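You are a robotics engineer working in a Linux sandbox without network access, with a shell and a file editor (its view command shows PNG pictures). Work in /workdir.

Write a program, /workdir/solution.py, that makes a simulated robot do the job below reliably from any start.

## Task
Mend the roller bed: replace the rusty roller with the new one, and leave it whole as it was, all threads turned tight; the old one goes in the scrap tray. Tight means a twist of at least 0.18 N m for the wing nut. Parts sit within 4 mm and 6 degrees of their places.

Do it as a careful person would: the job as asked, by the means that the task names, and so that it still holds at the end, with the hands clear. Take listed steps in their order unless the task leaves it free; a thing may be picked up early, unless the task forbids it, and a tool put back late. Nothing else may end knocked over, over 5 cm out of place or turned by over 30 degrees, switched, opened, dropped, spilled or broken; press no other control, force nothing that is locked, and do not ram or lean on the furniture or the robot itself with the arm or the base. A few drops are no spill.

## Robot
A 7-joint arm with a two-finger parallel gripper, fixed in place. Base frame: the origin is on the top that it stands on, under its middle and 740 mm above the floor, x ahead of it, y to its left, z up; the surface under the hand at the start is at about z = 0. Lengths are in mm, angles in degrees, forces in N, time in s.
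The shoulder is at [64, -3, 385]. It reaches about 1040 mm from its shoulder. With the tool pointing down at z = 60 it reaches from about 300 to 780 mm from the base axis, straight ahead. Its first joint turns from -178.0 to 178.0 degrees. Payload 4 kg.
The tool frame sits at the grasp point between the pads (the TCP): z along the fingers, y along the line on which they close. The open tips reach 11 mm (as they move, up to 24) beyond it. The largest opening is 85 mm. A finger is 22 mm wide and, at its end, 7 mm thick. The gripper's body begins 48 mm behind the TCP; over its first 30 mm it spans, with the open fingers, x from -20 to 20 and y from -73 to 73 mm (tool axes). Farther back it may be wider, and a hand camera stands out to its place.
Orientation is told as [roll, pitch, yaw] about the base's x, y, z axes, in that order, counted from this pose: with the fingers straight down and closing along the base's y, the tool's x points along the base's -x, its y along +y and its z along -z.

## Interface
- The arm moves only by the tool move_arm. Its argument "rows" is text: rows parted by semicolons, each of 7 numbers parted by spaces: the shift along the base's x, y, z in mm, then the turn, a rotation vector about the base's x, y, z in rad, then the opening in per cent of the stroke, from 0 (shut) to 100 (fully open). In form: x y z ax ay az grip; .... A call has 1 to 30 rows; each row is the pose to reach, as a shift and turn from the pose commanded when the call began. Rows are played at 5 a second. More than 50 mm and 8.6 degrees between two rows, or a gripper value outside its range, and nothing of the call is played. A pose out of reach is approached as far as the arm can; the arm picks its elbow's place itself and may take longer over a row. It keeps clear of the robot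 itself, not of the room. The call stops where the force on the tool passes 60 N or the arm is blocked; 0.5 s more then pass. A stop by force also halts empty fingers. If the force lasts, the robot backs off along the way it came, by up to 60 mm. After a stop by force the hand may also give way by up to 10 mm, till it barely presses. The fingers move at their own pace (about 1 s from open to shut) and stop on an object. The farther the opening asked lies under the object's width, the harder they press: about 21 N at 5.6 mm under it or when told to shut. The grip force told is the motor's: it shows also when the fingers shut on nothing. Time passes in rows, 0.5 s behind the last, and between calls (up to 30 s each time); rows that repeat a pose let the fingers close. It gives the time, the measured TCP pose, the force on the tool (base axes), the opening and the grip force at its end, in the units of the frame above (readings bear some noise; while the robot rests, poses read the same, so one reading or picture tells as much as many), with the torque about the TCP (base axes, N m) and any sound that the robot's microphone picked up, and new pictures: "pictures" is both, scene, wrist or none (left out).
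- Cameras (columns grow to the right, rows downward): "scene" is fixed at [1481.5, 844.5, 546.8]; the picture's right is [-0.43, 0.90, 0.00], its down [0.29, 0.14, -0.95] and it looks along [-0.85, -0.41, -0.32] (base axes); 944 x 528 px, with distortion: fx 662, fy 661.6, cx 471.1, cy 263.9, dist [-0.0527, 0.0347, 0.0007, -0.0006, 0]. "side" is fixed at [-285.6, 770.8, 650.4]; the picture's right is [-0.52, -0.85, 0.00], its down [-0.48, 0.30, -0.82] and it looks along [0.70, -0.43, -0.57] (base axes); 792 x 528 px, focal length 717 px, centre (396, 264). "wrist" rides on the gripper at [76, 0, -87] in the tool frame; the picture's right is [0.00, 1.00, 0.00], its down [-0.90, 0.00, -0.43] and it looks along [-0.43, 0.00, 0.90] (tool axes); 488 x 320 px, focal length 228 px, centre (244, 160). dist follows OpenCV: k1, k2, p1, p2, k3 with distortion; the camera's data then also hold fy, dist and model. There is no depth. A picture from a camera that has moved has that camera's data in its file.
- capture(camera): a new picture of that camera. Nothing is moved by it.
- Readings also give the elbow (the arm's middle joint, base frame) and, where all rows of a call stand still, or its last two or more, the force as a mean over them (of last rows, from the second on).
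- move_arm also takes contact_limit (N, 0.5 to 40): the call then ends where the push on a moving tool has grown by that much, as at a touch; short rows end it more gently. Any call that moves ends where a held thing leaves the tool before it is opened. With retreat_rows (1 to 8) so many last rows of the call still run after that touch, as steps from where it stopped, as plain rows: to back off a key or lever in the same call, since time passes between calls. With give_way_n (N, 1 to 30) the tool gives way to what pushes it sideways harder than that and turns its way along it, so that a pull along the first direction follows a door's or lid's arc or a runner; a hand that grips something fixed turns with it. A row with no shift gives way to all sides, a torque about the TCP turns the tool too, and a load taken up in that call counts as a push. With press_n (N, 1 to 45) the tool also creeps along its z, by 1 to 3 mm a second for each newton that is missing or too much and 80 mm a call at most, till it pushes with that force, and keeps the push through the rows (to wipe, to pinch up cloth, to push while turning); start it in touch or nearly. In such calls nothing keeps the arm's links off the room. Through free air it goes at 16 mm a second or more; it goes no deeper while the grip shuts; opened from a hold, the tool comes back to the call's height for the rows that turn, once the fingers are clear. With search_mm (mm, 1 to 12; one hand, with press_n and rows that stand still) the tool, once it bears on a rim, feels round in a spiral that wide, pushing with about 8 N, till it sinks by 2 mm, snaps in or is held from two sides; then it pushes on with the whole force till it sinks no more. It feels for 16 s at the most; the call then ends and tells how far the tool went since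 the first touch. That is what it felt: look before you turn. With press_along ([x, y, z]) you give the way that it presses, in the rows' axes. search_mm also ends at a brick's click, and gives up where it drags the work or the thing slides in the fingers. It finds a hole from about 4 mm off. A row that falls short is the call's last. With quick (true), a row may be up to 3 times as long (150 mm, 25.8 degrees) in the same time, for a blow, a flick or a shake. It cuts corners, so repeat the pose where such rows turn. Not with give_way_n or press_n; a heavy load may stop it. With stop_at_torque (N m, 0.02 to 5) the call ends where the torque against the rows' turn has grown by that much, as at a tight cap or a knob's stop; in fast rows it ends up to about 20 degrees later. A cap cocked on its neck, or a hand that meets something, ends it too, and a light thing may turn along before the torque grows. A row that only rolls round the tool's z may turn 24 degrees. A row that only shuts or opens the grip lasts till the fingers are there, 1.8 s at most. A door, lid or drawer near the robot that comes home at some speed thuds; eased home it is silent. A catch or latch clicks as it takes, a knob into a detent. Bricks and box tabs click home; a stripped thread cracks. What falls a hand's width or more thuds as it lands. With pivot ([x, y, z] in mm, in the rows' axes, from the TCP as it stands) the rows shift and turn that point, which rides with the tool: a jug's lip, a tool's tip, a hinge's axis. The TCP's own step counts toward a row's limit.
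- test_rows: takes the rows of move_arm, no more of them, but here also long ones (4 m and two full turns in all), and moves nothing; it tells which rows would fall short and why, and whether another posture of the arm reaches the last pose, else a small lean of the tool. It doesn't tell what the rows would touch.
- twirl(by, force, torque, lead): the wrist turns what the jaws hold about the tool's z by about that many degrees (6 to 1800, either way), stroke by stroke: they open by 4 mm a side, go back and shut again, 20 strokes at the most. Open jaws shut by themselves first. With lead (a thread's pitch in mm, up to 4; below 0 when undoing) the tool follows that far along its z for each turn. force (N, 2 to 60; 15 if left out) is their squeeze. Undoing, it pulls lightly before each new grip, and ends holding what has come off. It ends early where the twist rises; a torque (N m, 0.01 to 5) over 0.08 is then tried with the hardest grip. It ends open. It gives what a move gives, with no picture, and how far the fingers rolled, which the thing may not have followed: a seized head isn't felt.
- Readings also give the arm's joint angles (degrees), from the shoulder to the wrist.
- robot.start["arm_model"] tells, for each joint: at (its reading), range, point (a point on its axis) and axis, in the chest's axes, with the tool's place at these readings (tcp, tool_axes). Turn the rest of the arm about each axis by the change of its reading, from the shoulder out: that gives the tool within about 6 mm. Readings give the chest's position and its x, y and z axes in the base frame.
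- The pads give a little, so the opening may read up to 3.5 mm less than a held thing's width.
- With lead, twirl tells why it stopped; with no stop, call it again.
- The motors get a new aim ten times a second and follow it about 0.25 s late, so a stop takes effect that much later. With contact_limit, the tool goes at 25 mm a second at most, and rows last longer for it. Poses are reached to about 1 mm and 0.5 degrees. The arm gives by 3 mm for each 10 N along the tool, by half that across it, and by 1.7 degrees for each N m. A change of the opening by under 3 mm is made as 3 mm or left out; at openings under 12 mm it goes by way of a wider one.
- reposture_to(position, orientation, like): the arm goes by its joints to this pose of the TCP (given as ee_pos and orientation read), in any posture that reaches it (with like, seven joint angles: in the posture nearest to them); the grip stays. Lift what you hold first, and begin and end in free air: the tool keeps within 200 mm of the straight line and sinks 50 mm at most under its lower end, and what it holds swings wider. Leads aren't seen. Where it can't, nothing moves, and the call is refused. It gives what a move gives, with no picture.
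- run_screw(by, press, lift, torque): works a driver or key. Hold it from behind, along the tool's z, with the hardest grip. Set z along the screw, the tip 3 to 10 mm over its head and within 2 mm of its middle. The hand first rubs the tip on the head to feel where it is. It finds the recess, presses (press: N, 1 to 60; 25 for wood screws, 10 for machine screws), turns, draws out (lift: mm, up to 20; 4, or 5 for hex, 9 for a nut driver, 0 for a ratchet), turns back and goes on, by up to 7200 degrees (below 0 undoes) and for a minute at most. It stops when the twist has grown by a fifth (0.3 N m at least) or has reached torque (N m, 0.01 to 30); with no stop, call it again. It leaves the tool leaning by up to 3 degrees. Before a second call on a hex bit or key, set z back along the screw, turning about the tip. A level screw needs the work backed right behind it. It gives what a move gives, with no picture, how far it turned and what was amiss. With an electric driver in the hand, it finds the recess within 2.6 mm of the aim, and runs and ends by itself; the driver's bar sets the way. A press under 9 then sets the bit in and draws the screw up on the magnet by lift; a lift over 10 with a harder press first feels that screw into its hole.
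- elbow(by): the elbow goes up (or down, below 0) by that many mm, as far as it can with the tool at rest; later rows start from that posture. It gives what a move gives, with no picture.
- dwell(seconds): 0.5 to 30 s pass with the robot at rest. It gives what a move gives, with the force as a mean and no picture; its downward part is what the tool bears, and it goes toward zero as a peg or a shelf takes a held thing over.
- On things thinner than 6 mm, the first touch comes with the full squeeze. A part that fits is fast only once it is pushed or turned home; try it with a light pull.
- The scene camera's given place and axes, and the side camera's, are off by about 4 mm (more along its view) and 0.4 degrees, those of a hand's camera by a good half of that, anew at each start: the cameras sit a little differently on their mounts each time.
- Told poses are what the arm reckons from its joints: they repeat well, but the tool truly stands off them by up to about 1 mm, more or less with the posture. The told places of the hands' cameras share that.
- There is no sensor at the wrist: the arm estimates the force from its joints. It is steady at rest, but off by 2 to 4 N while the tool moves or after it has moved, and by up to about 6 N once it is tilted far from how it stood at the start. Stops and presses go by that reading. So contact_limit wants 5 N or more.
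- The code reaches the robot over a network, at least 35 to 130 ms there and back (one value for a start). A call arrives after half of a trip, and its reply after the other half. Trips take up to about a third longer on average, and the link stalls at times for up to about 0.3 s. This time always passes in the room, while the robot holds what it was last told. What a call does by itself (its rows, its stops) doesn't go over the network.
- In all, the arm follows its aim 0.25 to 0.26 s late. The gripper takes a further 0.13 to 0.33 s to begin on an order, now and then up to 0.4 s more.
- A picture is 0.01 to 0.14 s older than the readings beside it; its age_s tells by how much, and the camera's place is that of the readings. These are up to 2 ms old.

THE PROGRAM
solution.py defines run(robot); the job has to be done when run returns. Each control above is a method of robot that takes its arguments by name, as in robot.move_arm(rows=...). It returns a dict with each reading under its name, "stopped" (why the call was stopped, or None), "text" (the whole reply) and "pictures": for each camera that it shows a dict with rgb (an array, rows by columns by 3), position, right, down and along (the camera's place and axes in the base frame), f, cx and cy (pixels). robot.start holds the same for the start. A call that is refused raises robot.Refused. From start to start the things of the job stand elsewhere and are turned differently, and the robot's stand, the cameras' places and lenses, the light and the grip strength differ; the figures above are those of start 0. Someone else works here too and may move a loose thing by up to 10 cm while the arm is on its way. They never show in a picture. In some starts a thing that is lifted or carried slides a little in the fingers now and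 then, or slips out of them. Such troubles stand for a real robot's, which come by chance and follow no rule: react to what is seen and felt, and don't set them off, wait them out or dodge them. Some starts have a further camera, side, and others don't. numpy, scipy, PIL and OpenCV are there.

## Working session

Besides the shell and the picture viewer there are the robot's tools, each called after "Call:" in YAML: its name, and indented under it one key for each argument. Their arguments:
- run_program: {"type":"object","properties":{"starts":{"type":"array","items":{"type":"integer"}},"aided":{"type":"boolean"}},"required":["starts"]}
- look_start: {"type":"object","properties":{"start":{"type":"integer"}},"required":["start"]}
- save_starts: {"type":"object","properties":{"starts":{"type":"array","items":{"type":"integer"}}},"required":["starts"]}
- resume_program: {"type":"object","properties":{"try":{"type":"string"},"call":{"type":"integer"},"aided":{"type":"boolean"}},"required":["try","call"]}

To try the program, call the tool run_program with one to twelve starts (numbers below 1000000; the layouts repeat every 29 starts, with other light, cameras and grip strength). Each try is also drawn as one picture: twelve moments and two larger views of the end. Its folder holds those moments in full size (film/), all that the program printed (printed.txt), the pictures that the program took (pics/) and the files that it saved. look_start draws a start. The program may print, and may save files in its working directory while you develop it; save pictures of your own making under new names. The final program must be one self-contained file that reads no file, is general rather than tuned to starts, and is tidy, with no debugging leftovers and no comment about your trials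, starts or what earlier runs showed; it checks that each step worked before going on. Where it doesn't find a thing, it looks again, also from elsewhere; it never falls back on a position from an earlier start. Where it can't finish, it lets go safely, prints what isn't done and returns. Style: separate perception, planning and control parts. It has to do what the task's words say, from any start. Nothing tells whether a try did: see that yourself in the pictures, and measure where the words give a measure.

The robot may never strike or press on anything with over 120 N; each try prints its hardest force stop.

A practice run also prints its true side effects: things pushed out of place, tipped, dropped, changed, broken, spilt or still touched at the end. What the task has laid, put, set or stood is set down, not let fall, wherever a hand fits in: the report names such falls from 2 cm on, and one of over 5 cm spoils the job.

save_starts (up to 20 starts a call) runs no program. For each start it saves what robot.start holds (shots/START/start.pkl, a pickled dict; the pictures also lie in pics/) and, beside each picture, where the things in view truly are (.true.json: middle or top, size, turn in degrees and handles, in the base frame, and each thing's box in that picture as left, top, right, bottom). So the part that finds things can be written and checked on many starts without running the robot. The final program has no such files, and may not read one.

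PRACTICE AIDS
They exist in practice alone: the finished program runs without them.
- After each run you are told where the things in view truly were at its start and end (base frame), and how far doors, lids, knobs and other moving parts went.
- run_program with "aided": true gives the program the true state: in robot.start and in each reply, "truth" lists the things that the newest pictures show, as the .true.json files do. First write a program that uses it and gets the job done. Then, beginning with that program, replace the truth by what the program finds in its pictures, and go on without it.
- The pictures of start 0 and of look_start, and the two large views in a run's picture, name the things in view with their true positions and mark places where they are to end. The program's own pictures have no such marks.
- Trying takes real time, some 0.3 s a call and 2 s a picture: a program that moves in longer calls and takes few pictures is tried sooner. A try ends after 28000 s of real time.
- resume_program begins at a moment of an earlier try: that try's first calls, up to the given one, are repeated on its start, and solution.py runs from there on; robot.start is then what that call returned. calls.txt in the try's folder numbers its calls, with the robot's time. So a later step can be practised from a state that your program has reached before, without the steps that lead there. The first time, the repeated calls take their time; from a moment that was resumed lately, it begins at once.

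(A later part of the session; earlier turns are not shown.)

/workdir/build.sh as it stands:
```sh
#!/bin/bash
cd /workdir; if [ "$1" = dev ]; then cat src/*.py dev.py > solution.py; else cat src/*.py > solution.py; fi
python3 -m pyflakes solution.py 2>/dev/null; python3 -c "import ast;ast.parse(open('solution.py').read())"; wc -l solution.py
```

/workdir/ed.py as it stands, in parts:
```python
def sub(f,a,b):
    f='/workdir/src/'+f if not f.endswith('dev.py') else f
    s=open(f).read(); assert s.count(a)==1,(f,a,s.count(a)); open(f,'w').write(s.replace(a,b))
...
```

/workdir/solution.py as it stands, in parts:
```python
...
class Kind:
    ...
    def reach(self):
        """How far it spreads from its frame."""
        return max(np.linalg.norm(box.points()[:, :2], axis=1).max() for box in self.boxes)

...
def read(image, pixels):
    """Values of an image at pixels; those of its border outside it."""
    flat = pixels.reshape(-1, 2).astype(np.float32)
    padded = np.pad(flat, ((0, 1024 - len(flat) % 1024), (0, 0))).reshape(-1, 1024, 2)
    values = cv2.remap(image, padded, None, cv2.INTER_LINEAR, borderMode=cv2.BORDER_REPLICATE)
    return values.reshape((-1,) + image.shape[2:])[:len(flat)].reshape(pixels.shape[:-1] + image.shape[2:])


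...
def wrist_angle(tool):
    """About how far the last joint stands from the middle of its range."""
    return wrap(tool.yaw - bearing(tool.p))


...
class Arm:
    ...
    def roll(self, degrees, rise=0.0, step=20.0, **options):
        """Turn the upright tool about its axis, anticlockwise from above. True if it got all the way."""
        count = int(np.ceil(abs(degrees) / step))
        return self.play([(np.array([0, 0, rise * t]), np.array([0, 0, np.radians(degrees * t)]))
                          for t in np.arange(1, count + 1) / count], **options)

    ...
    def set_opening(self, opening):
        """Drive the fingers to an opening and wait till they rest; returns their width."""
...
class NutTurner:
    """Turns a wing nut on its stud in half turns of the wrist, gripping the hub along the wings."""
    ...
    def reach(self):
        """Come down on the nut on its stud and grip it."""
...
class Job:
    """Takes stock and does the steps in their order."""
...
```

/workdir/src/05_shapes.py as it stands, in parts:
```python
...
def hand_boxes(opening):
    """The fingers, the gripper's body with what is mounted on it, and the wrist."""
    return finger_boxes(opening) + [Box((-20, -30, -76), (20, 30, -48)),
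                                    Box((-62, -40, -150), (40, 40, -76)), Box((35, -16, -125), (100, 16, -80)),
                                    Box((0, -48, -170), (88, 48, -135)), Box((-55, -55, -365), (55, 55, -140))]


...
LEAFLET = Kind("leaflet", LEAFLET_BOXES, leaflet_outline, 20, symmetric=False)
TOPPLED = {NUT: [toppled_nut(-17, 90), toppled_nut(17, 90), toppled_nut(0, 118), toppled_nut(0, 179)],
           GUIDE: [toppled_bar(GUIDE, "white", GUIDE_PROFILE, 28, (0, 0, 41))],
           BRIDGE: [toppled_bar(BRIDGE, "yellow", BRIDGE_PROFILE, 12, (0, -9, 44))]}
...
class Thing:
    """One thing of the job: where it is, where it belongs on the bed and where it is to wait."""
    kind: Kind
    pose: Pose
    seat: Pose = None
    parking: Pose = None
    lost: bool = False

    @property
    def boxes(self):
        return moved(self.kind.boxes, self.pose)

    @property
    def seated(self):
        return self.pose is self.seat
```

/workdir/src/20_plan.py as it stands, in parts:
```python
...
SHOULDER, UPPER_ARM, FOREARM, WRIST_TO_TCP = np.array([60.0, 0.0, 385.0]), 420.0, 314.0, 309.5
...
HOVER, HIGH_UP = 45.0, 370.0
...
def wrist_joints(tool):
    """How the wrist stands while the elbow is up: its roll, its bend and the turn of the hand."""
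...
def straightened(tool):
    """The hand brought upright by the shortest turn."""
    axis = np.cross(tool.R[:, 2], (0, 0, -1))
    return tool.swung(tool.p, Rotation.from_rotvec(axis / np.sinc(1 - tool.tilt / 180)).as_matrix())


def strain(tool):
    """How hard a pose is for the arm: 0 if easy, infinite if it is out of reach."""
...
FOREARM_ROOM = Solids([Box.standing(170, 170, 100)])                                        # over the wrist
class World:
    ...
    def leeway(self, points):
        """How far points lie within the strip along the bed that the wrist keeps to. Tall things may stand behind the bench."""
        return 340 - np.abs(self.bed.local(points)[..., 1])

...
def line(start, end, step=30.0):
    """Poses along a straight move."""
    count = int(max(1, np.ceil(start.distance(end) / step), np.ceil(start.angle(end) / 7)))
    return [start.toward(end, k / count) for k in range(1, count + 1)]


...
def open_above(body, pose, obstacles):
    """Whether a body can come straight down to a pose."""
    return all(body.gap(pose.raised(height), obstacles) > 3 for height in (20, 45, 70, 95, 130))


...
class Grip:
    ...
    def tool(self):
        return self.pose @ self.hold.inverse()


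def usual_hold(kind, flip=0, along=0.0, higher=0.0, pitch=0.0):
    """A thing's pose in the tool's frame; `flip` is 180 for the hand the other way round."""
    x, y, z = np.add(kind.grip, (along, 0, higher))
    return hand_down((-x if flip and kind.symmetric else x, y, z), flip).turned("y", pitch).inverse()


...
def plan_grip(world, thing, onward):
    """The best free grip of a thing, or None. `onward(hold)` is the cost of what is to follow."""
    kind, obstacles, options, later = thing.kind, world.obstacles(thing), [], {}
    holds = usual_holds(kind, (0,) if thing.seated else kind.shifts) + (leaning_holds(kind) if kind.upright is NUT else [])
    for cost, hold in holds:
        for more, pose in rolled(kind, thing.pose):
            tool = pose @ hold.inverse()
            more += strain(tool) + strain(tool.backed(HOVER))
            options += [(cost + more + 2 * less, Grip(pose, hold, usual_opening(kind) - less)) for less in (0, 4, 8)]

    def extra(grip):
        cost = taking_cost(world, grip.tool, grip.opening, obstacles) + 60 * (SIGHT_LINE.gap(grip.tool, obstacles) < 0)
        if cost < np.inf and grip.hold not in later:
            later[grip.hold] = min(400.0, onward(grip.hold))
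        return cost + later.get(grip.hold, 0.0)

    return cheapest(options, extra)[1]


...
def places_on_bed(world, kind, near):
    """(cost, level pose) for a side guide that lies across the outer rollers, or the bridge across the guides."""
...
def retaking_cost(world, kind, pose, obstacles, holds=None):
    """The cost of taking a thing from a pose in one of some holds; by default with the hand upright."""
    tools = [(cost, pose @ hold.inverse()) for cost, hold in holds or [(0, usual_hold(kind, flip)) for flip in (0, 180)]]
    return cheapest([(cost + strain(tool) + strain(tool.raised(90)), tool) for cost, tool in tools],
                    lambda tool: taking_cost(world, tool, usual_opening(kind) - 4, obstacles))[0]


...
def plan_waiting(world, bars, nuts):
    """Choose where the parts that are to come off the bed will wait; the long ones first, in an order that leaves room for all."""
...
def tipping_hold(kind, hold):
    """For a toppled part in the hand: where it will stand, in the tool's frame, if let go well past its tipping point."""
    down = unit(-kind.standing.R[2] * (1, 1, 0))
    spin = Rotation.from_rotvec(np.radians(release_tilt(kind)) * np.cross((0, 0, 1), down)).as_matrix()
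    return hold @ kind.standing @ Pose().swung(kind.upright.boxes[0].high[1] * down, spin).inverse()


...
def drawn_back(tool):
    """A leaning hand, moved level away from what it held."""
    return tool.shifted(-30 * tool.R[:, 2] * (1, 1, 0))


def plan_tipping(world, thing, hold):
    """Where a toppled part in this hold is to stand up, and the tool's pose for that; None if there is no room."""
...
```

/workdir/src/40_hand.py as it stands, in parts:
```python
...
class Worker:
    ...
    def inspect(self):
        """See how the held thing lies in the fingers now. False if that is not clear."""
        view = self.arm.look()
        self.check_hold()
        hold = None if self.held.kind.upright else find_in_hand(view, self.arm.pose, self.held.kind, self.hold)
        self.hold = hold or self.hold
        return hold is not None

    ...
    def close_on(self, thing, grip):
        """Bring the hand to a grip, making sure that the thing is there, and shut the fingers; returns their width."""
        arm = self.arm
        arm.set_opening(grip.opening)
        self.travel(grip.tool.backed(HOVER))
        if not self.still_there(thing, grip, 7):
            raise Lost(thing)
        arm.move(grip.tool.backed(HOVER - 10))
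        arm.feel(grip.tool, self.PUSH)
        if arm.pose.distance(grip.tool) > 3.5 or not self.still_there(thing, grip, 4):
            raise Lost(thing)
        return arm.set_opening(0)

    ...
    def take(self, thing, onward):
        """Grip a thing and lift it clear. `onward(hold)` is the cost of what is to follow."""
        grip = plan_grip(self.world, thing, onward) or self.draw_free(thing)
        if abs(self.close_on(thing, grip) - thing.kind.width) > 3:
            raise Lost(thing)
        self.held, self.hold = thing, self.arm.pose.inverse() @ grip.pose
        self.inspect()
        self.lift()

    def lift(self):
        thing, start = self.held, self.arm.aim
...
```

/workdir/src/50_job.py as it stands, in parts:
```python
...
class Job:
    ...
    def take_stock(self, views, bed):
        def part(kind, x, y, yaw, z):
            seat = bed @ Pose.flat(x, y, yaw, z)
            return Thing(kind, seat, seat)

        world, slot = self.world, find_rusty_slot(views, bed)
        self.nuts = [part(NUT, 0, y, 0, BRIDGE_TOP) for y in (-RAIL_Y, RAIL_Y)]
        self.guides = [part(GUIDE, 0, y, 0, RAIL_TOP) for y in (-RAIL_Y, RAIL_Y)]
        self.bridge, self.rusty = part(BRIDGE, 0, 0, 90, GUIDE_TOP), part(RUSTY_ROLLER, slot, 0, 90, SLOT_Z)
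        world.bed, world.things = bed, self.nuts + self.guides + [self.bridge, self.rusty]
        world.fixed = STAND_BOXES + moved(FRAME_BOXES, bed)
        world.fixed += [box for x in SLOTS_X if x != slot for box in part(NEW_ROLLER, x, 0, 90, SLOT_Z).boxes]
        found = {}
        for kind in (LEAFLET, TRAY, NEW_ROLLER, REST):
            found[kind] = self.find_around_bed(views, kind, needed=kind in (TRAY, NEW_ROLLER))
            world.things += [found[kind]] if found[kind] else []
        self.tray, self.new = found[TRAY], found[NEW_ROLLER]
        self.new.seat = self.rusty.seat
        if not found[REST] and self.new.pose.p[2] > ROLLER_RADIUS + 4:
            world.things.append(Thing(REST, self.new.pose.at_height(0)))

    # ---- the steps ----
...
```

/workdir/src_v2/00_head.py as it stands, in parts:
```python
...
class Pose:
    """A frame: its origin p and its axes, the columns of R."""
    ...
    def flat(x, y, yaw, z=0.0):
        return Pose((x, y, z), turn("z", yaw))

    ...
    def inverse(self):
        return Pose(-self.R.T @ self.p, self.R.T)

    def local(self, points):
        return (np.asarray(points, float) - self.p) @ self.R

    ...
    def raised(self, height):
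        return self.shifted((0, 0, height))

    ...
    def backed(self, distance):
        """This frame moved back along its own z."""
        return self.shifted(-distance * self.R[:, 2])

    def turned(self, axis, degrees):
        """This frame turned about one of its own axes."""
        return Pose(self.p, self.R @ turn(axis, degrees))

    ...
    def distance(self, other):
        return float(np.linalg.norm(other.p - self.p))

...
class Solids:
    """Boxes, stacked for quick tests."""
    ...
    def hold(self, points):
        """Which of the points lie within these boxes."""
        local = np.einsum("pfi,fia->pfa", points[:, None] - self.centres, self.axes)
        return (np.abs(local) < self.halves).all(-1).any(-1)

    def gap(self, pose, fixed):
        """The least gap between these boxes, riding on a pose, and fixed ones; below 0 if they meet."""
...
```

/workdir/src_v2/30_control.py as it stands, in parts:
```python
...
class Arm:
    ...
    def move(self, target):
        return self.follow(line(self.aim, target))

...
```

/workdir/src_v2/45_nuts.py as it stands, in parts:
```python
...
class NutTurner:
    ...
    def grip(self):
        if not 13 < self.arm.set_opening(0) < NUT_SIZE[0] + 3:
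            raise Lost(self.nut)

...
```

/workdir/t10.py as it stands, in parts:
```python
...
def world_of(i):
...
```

View /workdir/v/a.png

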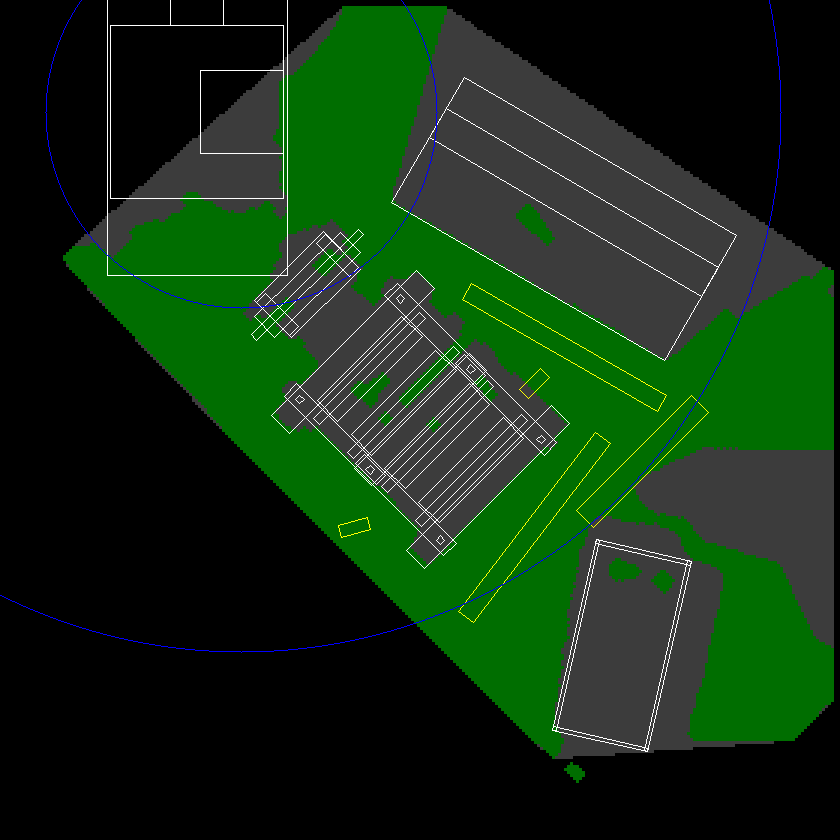

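```bash
cd /workdir && for d in runs/0{17,21,26,27,28,33}_*; do echo "$d: $(tail -n 2 $d/printed.txt | tr '\n' ' ' | cut -c1-260)"; done
```

```text
runs/017_start1: Stopped: too many tries with the wing nut. Not done: turn a wing nut on and tight; turn a wing nut on and tight.  calls 556 t 880.4 
runs/017_start2: Stopped: the wing nut could not be set down. Not done: turn a wing nut on and tight; turn a wing nut on and tight. locate wing nut #359; DROP wing nut sli #471 z161; locate wing nut #473 calls 501 t 800.7 
runs/017_start3: Stopped: too many tries with the wing nut. Not done: turn a wing nut on and tight; turn a wing nut on and tight.  calls 504 t 789.6 
runs/017_start4: Stopped: the rusty roller could not be laid in the tray. Not done: lay the rusty roller in the scrap tray; fit the new roller; put back a side guide; put back a side guide; put back the bridge; turn a wing nut on and tight; turn a wing nut on and tight.  calls
runs/017_start5: Stopped: the hand did not get through (None). Not done: put back the bridge; turn a wing nut on and tight; turn a wing nut on and tight. DROP bridge slipp #342 z61; locate bridge #344 calls 350 t 580.2 
runs/017_start6: Stopped: too many tries with the wing nut. Not done: turn a wing nut on and tight; turn a wing nut on and tight.  calls 493 t 789.1 
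runs/017_start7: Stopped: the wing nut is nowhere to be seen. Not done: turn a wing nut on and tight. DROP wing nut sli #455 z162; locate wing nut #457 calls 487 t 849.2 
runs/017_start8: Stopped: too many tries with the wing nut. Not done: turn a wing nut on and tight; turn a wing nut on and tight. locate wing nut #466 calls 500 t 787.9 
runs/021_start0: Stopped: there is no room to stand the bridge up. Not done: put back the bridge; turn a wing nut on and tight; turn a wing nut on and tight. DROP bridge is no #341 z170; back #341; locate bridge #343; stand_up bridge #352; back #372 calls 375 t 628.7 
runs/021_start2: The roller bed is mended. back #542 calls 545 t 950.1 
runs/021_start5: Stopped: the side guide is not where it should be. Not done: put back a side guide; put back a side guide; put back the bridge; turn a wing nut on and tight; turn a wing nut on and tight. DROP side guide i #294 z65; back #294; locate side guide #296; stand_up 
runs/021_start9: Stopped: the rusty roller is not where it should be. Not done: lay the rusty roller in the scrap tray; fit the new roller; put back a side guide; put back a side guide; put back the bridge; turn a wing nut on and tight; turn a wing nut on and tight. back #257;
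runs/026_start0: The roller bed is mended. DROP wing nut is  #361 z165; back #361; locate wing nut #363; back #548 calls 551 t 935.2 
runs/026_start1: The roller bed is mended. back #520 calls 523 t 977.0 
runs/026_start10: Stopped: there is no free place for the bridge. Not done: find the things and mend the bed. back #19 calls 22 t 53.3 
runs/026_start6: The roller bed is mended. back #519 calls 522 t 918.2 
runs/026_start7: Stopped: the hand did not get through. Not done: put back a side guide; put back a side guide; put back the bridge; turn a wing nut on and tight; turn a wing nut on and tight. DROP new roller i #278 z70; back #278; locate new roller #280; back #322; back #344;
runs/026_start8: Stopped: row 1 steps farther than a row can; nothing moved. Not done: turn a wing nut on and tight. DROP wing nut is  #441 z165; back #441; locate wing nut #443; back #474 calls 477 t 812.7 
runs/027_start7: chest position: [0.1, 0.1, 384.8] chest axes: [[1.0, 0.0, 0.0], [0.0, 1.0, 0.0], [0.0, 0.0, 1.0]] 
runs/028_start10: The roller bed is mended. back #523 calls 526 t 947.2 
runs/028_start11: The roller bed is mended. back #309; locate side guide #310; back #534 calls 537 t 937.7 
runs/028_start12: The roller bed is mended. back #525 calls 528 t 891.3 
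runs/028_start13: The roller bed is mended. back #274; locate new roller #275; back #545 calls 548 t 961.4 
runs/028_start14: The roller bed is mended. back #267; locate rusty roller #268; back #545 calls 548 t 947.4 
runs/028_start15: The roller bed is mended. back #550 calls 553 t 968.8 
runs/028_start7: The roller bed is mended. back #534 calls 537 t 915.4 
runs/028_start8: The roller bed is mended. DROP bridge is no #365 z66; back #365; locate bridge #367; back #582 calls 585 t 969.5 
runs/033_start26: The roller bed is mended. back #263; locate rusty roller #264; back #299; locate side guide #300; back #383; locate wing nut #384; back #583 calls 586 t 1017.7 
runs/033_start27: The roller bed is mended. back #524 calls 527 t 953.8 
runs/033_start28: The roller bed is mended. back #519 calls 522 t 907.0 
runs/033_start31: The roller bed is mended. back #517 calls 520 t 927.5 
runs/033_start32: The roller bed is mended. DROP wing nut is  #470 z165; back #470; locate wing nut #472; back #575 calls 578 t 1028.3 
runs/033_start33: Stopped: the rusty roller could not be laid in the tray. Not done: lay the rusty roller in the scrap tray; fit the new roller; put back a side guide; put back a side guide; put back the bridge; turn a wing nut on and tight; turn a wing nut on and tight. back #
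```

```bash
cd /workdir && cat ed.py && python3 - <<'EOF'
from ed import *
sub('src/05_shapes.py','''    parking: Pose = None
    lost: bool = False
''','''    parking: Pose = None
    lost: bool = False
    tried: tuple = ()           # the places at which the fingers have failed to take it
''')
sub('src/20_plan.py','''            more += strain(tool) + strain(tool.backed(HOVER))
''','''            more += strain(tool) + strain(tool.backed(HOVER)) + 250 * sum(tool.distance(other) < 24 for other in thing.tried)
''')
sub('src/40_hand.py','''        arm.move(grip.tool.backed(HOVER - 10))
''','''        thing.tried += (grip.tool,)
        arm.move(grip.tool.backed(HOVER - 10))
''')
sub('src/40_hand.py','''        self.inspect()
        self.lift()
''','''        self.inspect()
        self.lift()
        thing.tried = ()
''')
EOF
cat t18.py; python3 -m pyflakes --version; python3 -m pylint --version; python3 -m flake8 --version
```

```text
def sub(f,a,b):
    f='/workdir/src/'+f if not f.endswith('dev.py') else f
    s=open(f).read(); assert s.count(a)==1,(f,a,s.count(a)); open(f,'w').write(s.replace(a,b))
def between(f,start,end,new):
    f='/workdir/src/'+f if not f.endswith('dev.py') else f
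    s=open(f).read(); a=s.index(start); b=s.index(end,a+1) if end else len(s); open(f,'w').write(s[:a]+new+s[b:])
from t10 import *
for i in range(int(sys.argv[1]),29,2):
    w=world_of(i)
    plan_waiting(w,w.things[:3],w.things[3:5])
    for th in w.things[:5]: th.pose=th.parking
    s=''
    w.things[0].pose=w.things[0].seat; w.things[1].pose=w.things[1].seat
    for th in (w.things[2],):
        k=th.kind; tk=TOPPLED[k][0]; t0=time.time(); th.kind=tk
        r=plan_tipping(w,th,usual_hold(tk)); th.kind=k
        if r is None: s+=' | NONE %.0fs'%(time.time()-t0); continue
        s+=' | z%.0f d%.0f %.0fs'%(r[0].p[2],r[0].distance(th.pose),time.time()-t0)
    print(i,s,flush=True)Traceback (most recent call last):
  File "<stdin>", line 2, in <module>
  File "/workdir/ed.py", line 3, in sub
    s=open(f).read(); assert s.count(a)==1,(f,a,s.count(a)); open(f,'w').write(s.replace(a,b))
      ~~~~^^^
FileNotFoundError: [Errno 2] No such file or directory: '/workdir/src/src/05_shapes.py'
python3.13: No module named pyflakes
python3.13: No module named pylint
python3.13: No module named flake8
```

```bash
cd /workdir && python3 - <<'EOF'
from ed import *
sub('05_shapes.py','''    parking: Pose = None
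    lost: bool = False
''','''    parking: Pose = None
    lost: bool = False
    tried: tuple = ()           # the tool's poses in which the fingers have failed to take it
''')
sub('20_plan.py','''            more += strain(tool) + strain(tool.backed(HOVER))
''','''            more += strain(tool) + strain(tool.backed(HOVER)) + 250 * sum(tool.distance(other) < 24 for other in thing.tried)
''')
sub('40_hand.py','''        arm.move(grip.tool.backed(HOVER - 10))
''','''        thing.tried += (grip.tool,)
        arm.move(grip.tool.backed(HOVER - 10))
''')
sub('40_hand.py','''        self.inspect()
        self.lift()
''','''        self.inspect()
        self.lift()
        thing.tried = ()
''')
EOF
(python3 t18.py 0 > v/o0.txt &  python3 t18.py 1 > v/o1.txt; wait); sort -n v/o0.txt v/o1.txt | tr '\n' ';'
```

```text
0  | z82 d250 2s;1  | z0 d11 0s;2  | z0 d72 2s;3  | z0 d20 1s;4  | z82 d192 0s;5  | z0 d76 0s;6  | z0 d11 0s;7  | z0 d103 2s;8  | z0 d40 0s;9  | z82 d218 1s;10  | z0 d132 0s;11  | z82 d223 0s;12  | z0 d92 2s;13  | z0 d75 2s;14  | z0 d101 0s;15  | z82 d357 0s;16  | z0 d29 0s;17  | z0 d559 2s;18  | z82 d302 2s;19  | z82 d132 0s;20  | z0 d40 0s;21  | z0 d226 1s;22  | z0 d90 2s;23  | z0 d266 1s;24  | z0 d125 3s;25  | z82 d115 0s;26  | z0 d60 2s;27  | z82 d196 0s;28  | z0 d28 0s;
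```

```bash
cd /workdir && cat > t33.py <<'EOF'
from t10 import *
for i in range(int(sys.argv[1]),29,2):
    w=world_of(i)
    plan_waiting(w,w.things[:3],w.things[3:5])
    for th in w.things[:5]: th.pose=th.parking
    rusty,new,tray=w.things[5:]
    new.pose=rusty.seat; rusty.pose=tray.pose.raised(23)
    s=''
    for th in w.things[:2]:
        k=th.kind; tk=TOPPLED[k][0]; t0=time.time(); th.kind=tk
        r=plan_tipping(w,th,usual_hold(tk)); th.kind=k
        if r is None: s+=' | NONE %.0fs'%(time.time()-t0)
        else: s+=' | z%.0f d%.0f %.0fs'%(r[0].p[2],r[0].distance(th.pose),time.time()-t0)
        th.pose=th.seat; th.parking=None
    print(i,s,flush=True)
EOF
(python3 t33.py 0 > v/o0.txt &  python3 t33.py 1 > v/o1.txt; wait); sort -n v/o0.txt v/o1.txt | tr '\n' ';'
```

```text
0  | z66 d183 1s | z0 d476 2s;1  | z66 d204 1s | z0 d311 1s;2  | z66 d208 1s | NONE 4s;3  | z66 d204 1s | z0 d181 1s;4  | z0 d218 0s | z0 d440 4s;5  | z66 d261 1s | NONE 2s;6  | z66 d255 1s | z0 d181 1s;7  | z66 d181 1s | z0 d473 3s;8  | z66 d193 1s | z0 d92 1s;9  | z66 d185 2s | z66 d285 5s;10  | z66 d193 1s | NONE 4s;11  | z66 d182 2s | NONE 3s;12  | z66 d261 1s | NONE 3s;13  | z0 d311 3s | z0 d246 2s;14  | z0 d141 1s | z0 d190 1s;15  | z66 d255 1s | z0 d246 2s;16  | z66 d204 1s | z0 d187 2s;17  | z0 d179 0s | z66 d232 1s;18  | z66 d192 1s | NONE 4s;19  | z66 d204 1s | z66 d240 1s;20  | z0 d141 1s | NONE 2s;21  | z66 d157 0s | z0 d40 2s;22  | z66 d254 1s | z0 d452 3s;23  | z0 d103 0s | z0 d366 1s;24  | z66 d206 1s | NONE 1s;25  | z66 d254 1s | z0 d361 5s;26  | z0 d167 0s | z0 d68 1s;27  | z66 d254 1s | NONE 1s;28  | z66 d205 1s | z0 d184 1s;
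```

```bash
cd /workdir && cat > t34.py <<'EOF'
from t10 import *
from collections import Counter
for i in (2,5,10,11,12,18,20,24,27):
    w=world_of(i)
    plan_waiting(w,w.things[:3],w.things[3:5])
    for th in w.things[:5]: th.pose=th.parking
    rusty,new,tray=w.things[5:]
    new.pose=rusty.seat; rusty.pose=tray.pose.raised(23)
    out=[]
    for first in (0,1):
        a,th=w.things[first],w.things[1-first]
        pa=a.pose; a.pose=a.seat
        k=th.kind; kind=TOPPLED[k][0]; th.kind=kind; hold=usual_hold(kind)
        upright, boxes = k, w.boxes(th)
        near, obstacles = th.pose @ kind.standing, Solids(boxes)
        body, hand = Solids(upright.boxes), Solids(hand_boxes(kind.width + 7))
        tools = [Pose.flat(0, 0, flip, 0) @ tipping_hold(kind, hold.turned("z", flip)).inverse() for flip in (0,180)]
        C=Counter()
        for cost,row in places_on_bed(w,upright,near):
          for t in tools:
            pose=Pose.flat(*row); tool=pose@t; over=10
            if strain(tool)+strain(drawn_back(tool))+strain(drawn_back(tool).raised(110))==np.inf: C['strain']+=1; continue
            if body.gap(pose.raised(over), obstacles) < 7 or not open_above(body, pose, obstacles): C['body']+=1; continue
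            if min(hand.gap(at.raised(up), obstacles) for at in (tool, drawn_back(tool)) for up in (over, HOVER))<6: C['hand']+=1; continue
            tl=drawn_back(tool); wrist = tl.backed(WRIST_TO_TCP).p
            joints = np.unwrap([wrist_joints(at) for at in line(straightened(tl).raised(HOVER), tl)], period=360, axis=0)
            if FOREARM_ROOM.gap(Pose(wrist), obstacles)<0: C['forearm']+=1; continue
            if w.leeway(wrist)<0: C['leeway']+=1; continue
            if joints[:,1].min()<12: C['bend']+=1; continue
            if np.abs(joints).max()>185: C['j']+=1; continue
            if retaking_cost(w, upright, pose, obstacles)==np.inf: C['retake']+=1; continue
            C['ok']+=1
        th.kind=k; a.pose=pa
        print(i,'robot at',w.bed.local(SHOULDER)[:2],'seated',first,dict(C),flush=True)
EOF
python3 t34.py
```

```text
2 robot at [457. 288.] seated 0 {'strain': 1031, 'hand': 405, 'body': 184}
2 robot at [457. 288.] seated 1 {'strain': 1031, 'hand': 379, 'body': 192, 'ok': 18}
5 robot at [-507. -112.] seated 0 {'hand': 533, 'strain': 914, 'body': 173}
5 robot at [-507. -112.] seated 1 {'hand': 488, 'leeway': 14, 'strain': 914, 'ok': 42, 'body': 162}
10 robot at [508. 338.] seated 0 {'strain': 1116, 'hand': 341, 'body': 163}
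10 robot at [508. 338.] seated 1 {'strain': 1116, 'hand': 343, 'body': 161}
11 robot at [-508.  -62.] seated 0 {'hand': 575, 'strain': 865, 'body': 180}
11 robot at [-508.  -62.] seated 1 {'hand': 524, 'leeway': 14, 'strain': 865, 'ok': 42, 'body': 175}
12 robot at [-490.  -70.] seated 0 {'hand': 587, 'strain': 844, 'body': 189}
12 robot at [-490.  -70.] seated 1 {'hand': 533, 'leeway': 14, 'strain': 844, 'ok': 42, 'body': 187}
18 robot at [457. 288.] seated 0 {'strain': 1031, 'hand': 405, 'body': 184}
18 robot at [457. 288.] seated 1 {'strain': 1031, 'hand': 379, 'body': 192, 'ok': 18}
20 robot at [-457. -112.] seated 0 {'hand': 587, 'strain': 836, 'body': 195, 'forearm': 2}
20 robot at [-457. -112.] seated 1 {'hand': 534, 'leeway': 14, 'strain': 836, 'ok': 42, 'body': 194}
24 robot at [-490.  -20.] seated 0 {'hand': 596, 'strain': 820, 'body': 204}
24 robot at [-490.  -20.] seated 1 {'hand': 539, 'leeway': 14, 'strain': 820, 'ok': 42, 'body': 205}
27 robot at [-508.  -62.] seated 0 {'hand': 575, 'strain': 865, 'body': 180}
27 robot at [-508.  -62.] seated 1 {'hand': 524, 'leeway': 14, 'strain': 865, 'ok': 42, 'body': 175}
```

```bash
cd /workdir && python3 - <<'EOF'
from ed import *
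sub('50_job.py','''        self.new.seat = self.rusty.seat
''','''        self.new.seat = self.rusty.seat
        if found[LEAFLET]:      # the guide beside it goes first, which leaves the bed's open side to the hand
            self.guides.sort(key=lambda guide: guide.seat.distance(found[LEAFLET].pose))
''')
EOF
sed -i 's/for th in w.things\[:2\]:/for th in w.things[1::-1]:/' t33.py
(python3 t33.py 0 > v/o0.txt &  python3 t33.py 1 > v/o1.txt; wait); sort -n v/o0.txt v/o1.txt | tr '\n' ';'
```

```text
0  | z66 d153 0s | z66 d183 1s;1  | z0 d311 1s | z66 d261 1s;2  | z66 d325 3s | z66 d208 0s;3  | z0 d181 1s | z66 d254 1s;4  | z66 d153 0s | z0 d218 0s;5  | z66 d171 0s | z66 d261 1s;6  | z0 d181 1s | z0 d351 0s;7  | z66 d160 0s | z66 d181 1s;8  | z66 d222 1s | z0 d156 0s;9  | z66 d224 2s | z66 d242 2s;10  | z66 d264 0s | z0 d32 0s;11  | z66 d153 1s | z66 d182 2s;12  | z66 d169 1s | z66 d261 1s;13  | z66 d160 3s | z0 d148 1s;14  | z66 d160 1s | z66 d192 2s;15  | z66 d180 2s | z66 d236 1s;16  | z0 d187 1s | z0 d356 0s;17  | z66 d155 1s | z0 d179 0s;18  | z66 d177 0s | z66 d192 1s;19  | z66 d194 1s | z66 d236 0s;20  | z66 d163 0s | z66 d192 1s;21  | z0 d40 1s | z66 d171 2s;22  | z66 d160 1s | z66 d254 0s;23  | z66 d153 1s | z0 d103 0s;24  | z66 d225 1s | z66 d206 1s;25  | z66 d155 0s | z66 d254 0s;26  | z0 d91 2s | z0 d242 2s;27  | z66 d191 1s | z66 d254 1s;28  | z0 d184 1s | z66 d254 0s;
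```

```bash
cd /workdir && cat > dev_break.py <<'EOF'

# ---- breakaway test (development) ----
_withdraw = Job.withdraw
def _withdraw2(self):
    _withdraw(self)
    for nut in self.nuts:
        t = NutTurner(self.worker, nut); t.reach(); arm = self.arm
        t0 = arm.twist; out = []
        for _ in range(36):
            if wrist_angle(arm.aim) > 125: break
            arm.roll(3); out.append(round(arm.twist - t0, 2))
        print('breakaway', min(out), out[::3])
        arm.set_opening(50); arm.move(arm.aim.raised(60))
Job.withdraw = _withdraw2
EOF
./build.sh dev; cat dev_break.py >> solution.py; python3 -c "import ast;ast.parse(open('solution.py').read())"
```

```text
2283 solution.py
```

Call:
run_program:
  starts: [33,47]
  aided: true

```text
start 33: the program ran to its end; ended at 982 s after 596 calls; force stops 0; side effects: none; picture: runs/039_start33/film.png
truly, at the start (base frame, mm): roller middle [546.0, 380.0, 47.0], turned 180.0 degrees; roller middle [482.0, 380.0, 47.0], turned 180.0 degrees; new roller middle [683.0, 360.0, 27.0], turned 180.0 degrees; roller middle [354.0, 380.0, 47.0], turned 180.0 degrees; side guide middle [450.0, 475.0, 68.0], turned -180.0 degrees; side guide middle [450.0, 285.0, 68.0], turned -180.0 degrees; gauge bridge middle [450.0, 380.0, 97.0], turned -180.0 degrees; wing nut middle [450.0, 475.0, 123.0], turned -180.0 degrees; wing nut middle [450.0, 285.0, 123.0], turned -180.0 degrees; rusty roller middle [418.0, 380.0, 47.0], turned 180.0 degrees; bed scrap top [130.0, 292.0, 4.0], turned 151.0 degrees; leaflet middle [533.0, 64.0, 133.0], turned -177.0 degrees
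truly, at the end (base frame, mm): roller middle [546.0, 380.0, 47.0], turned 180.0 degrees; roller middle [482.0, 380.0, 47.0], turned 180.0 degrees; new roller middle [417.0, 381.0, 47.0], turned -180.0 degrees; roller middle [354.0, 380.0, 47.0], turned 180.0 degrees; side guide middle [451.0, 476.0, 68.0], turned -180.0 degrees; side guide middle [450.0, 286.0, 68.0], turned -180.0 degrees; gauge bridge middle [449.0, 380.0, 97.0], turned -180.0 degrees; wing nut middle [450.0, 475.0, 123.0], turned -28.0 degrees; wing nut middle [450.0, 285.0, 123.0], turned -45.0 degrees; rusty roller middle [125.0, 312.0, 23.0], turned 152.0 degrees; bed scrap top [130.0, 292.0, 4.0], turned 151.0 degrees; scrap tray middle [130.0, 292.0, 20.0], turned 151.0 degrees; leaflet middle [533.0, 64.0, 133.0], turned -177.0 degrees
The roller bed is mended.
breakaway -0.75 [-0.13, -0.32, -0.24, -0.72, -0.6, -0.75, -0.31, -0.4, -0.39]
breakaway -0.47 [0.06, 0.09, 0.1, -0.47, -0.12, -0.13, -0.05, -0.07, 0.01]
back #523 calls 597 t 982.2

start 47: the program ran to its end; ended at 967 s after 595 calls; force stops 0; side effects: none; picture: runs/039_start47/film.png
truly, at the start (base frame, mm): roller middle [655.0, -188.0, 47.0], turned 135.0 degrees; roller middle [610.0, -143.0, 47.0], turned 135.0 degrees; new roller middle [737.0, -298.0, 27.0], turned 135.0 degrees; roller middle [519.0, -52.0, 47.0], turned 135.0 degrees; side guide middle [654.0, -53.0, 68.0], turned 135.0 degrees; side guide middle [520.0, -187.0, 68.0], turned 135.0 degrees; gauge bridge middle [587.0, -120.0, 97.0], turned 135.0 degrees; wing nut middle [654.0, -53.0, 123.0], turned 135.0 degrees; wing nut middle [520.0, -187.0, 123.0], turned 135.0 degrees; rusty roller middle [564.0, -97.0,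 47.0], turned 135.0 degrees; bed scrap top [345.0, 140.0, 4.0], turned 117.0 degrees; leaflet middle [357.0, -326.0, 133.0], turned 128.0 degrees
truly, at the end (base frame, mm): roller middle [655.0, -188.0, 47.0], turned 135.0 degrees; roller middle [610.0, -143.0, 47.0], turned 135.0 degrees; new roller middle [565.0, -97.0, 47.0], turned -45.0 degrees; roller middle [519.0, -52.0, 47.0], turned 135.0 degrees; side guide middle [655.0, -53.0, 68.0], turned 135.0 degrees; side guide middle [520.0, -188.0, 68.0], turned 135.0 degrees; gauge bridge middle [587.0, -120.0, 97.0], turned 135.0 degrees; wing nut middle [654.0, -53.0, 123.0], turned -86.0 degrees; wing nut middle [520.0, -187.0, 123.0], turned -100.0 degrees; rusty roller middle [344.0, 143.0, 23.0], turned 117.0 degrees; bed scrap top [345.0, 140.0, 4.0], turned 117.0 degrees; leaflet middle [357.0, -326.0, 133.0], turned 128.0 degrees; scrap tray middle [345.0, 140.0, 20.0], turned 117.0 degrees
The roller bed is mended.
breakaway -0.62 [-0.26, -0.15, -0.08, -0.49, -0.31, -0.37, -0.21, 0.08, 0.06]
breakaway -0.37 [-0.07, -0.2, -0.16, -0.03, 0.06, 0.21, 0.24]
back #529 calls 596 t 967.2
```

View /workdir/runs/039_start33/film.png

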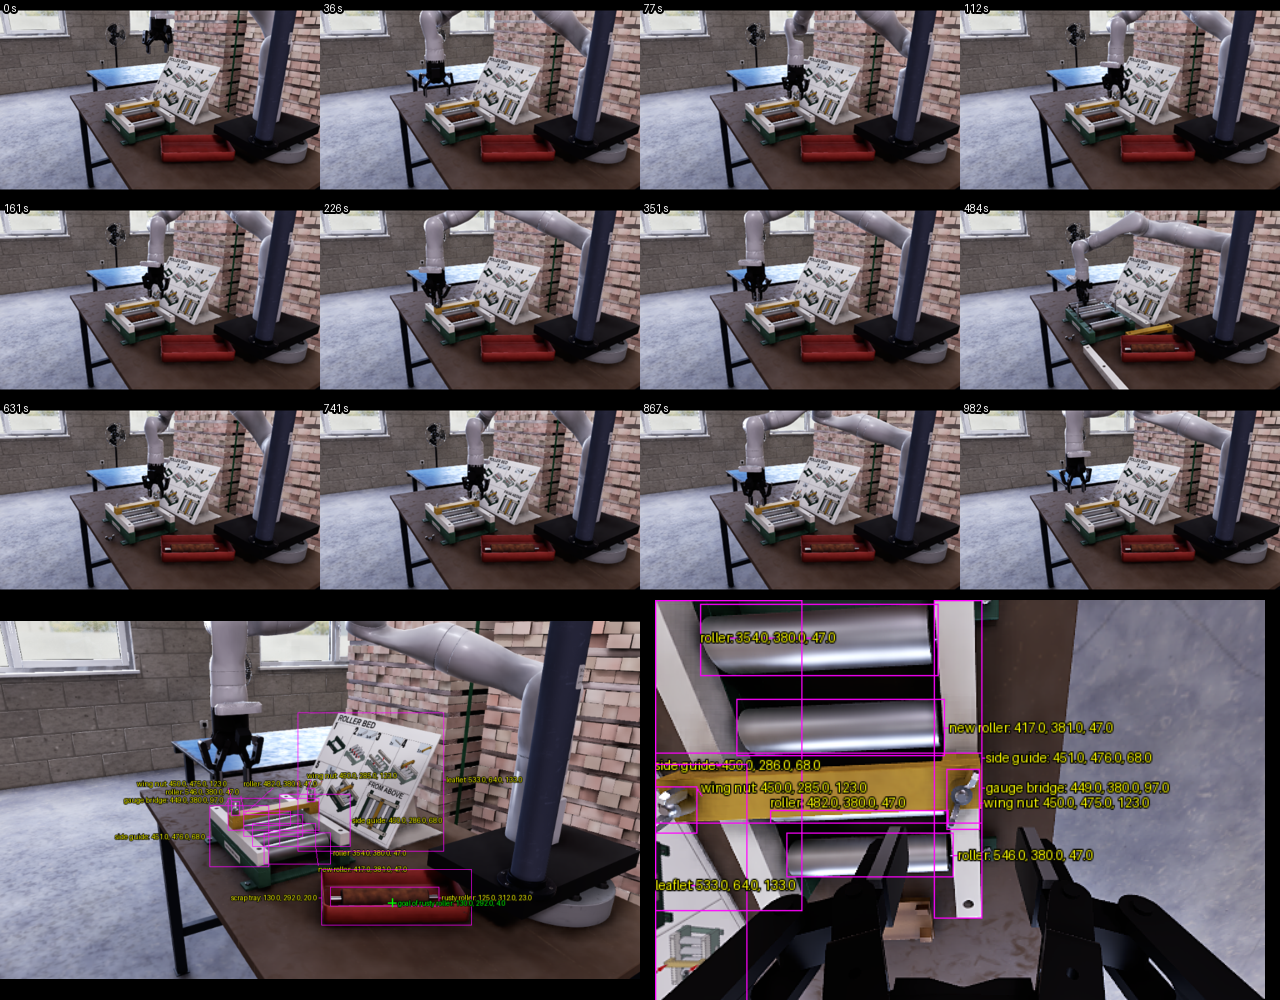

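```bash
cd /workdir; ./build.sh dev
```

```text
2283 solution.py
```

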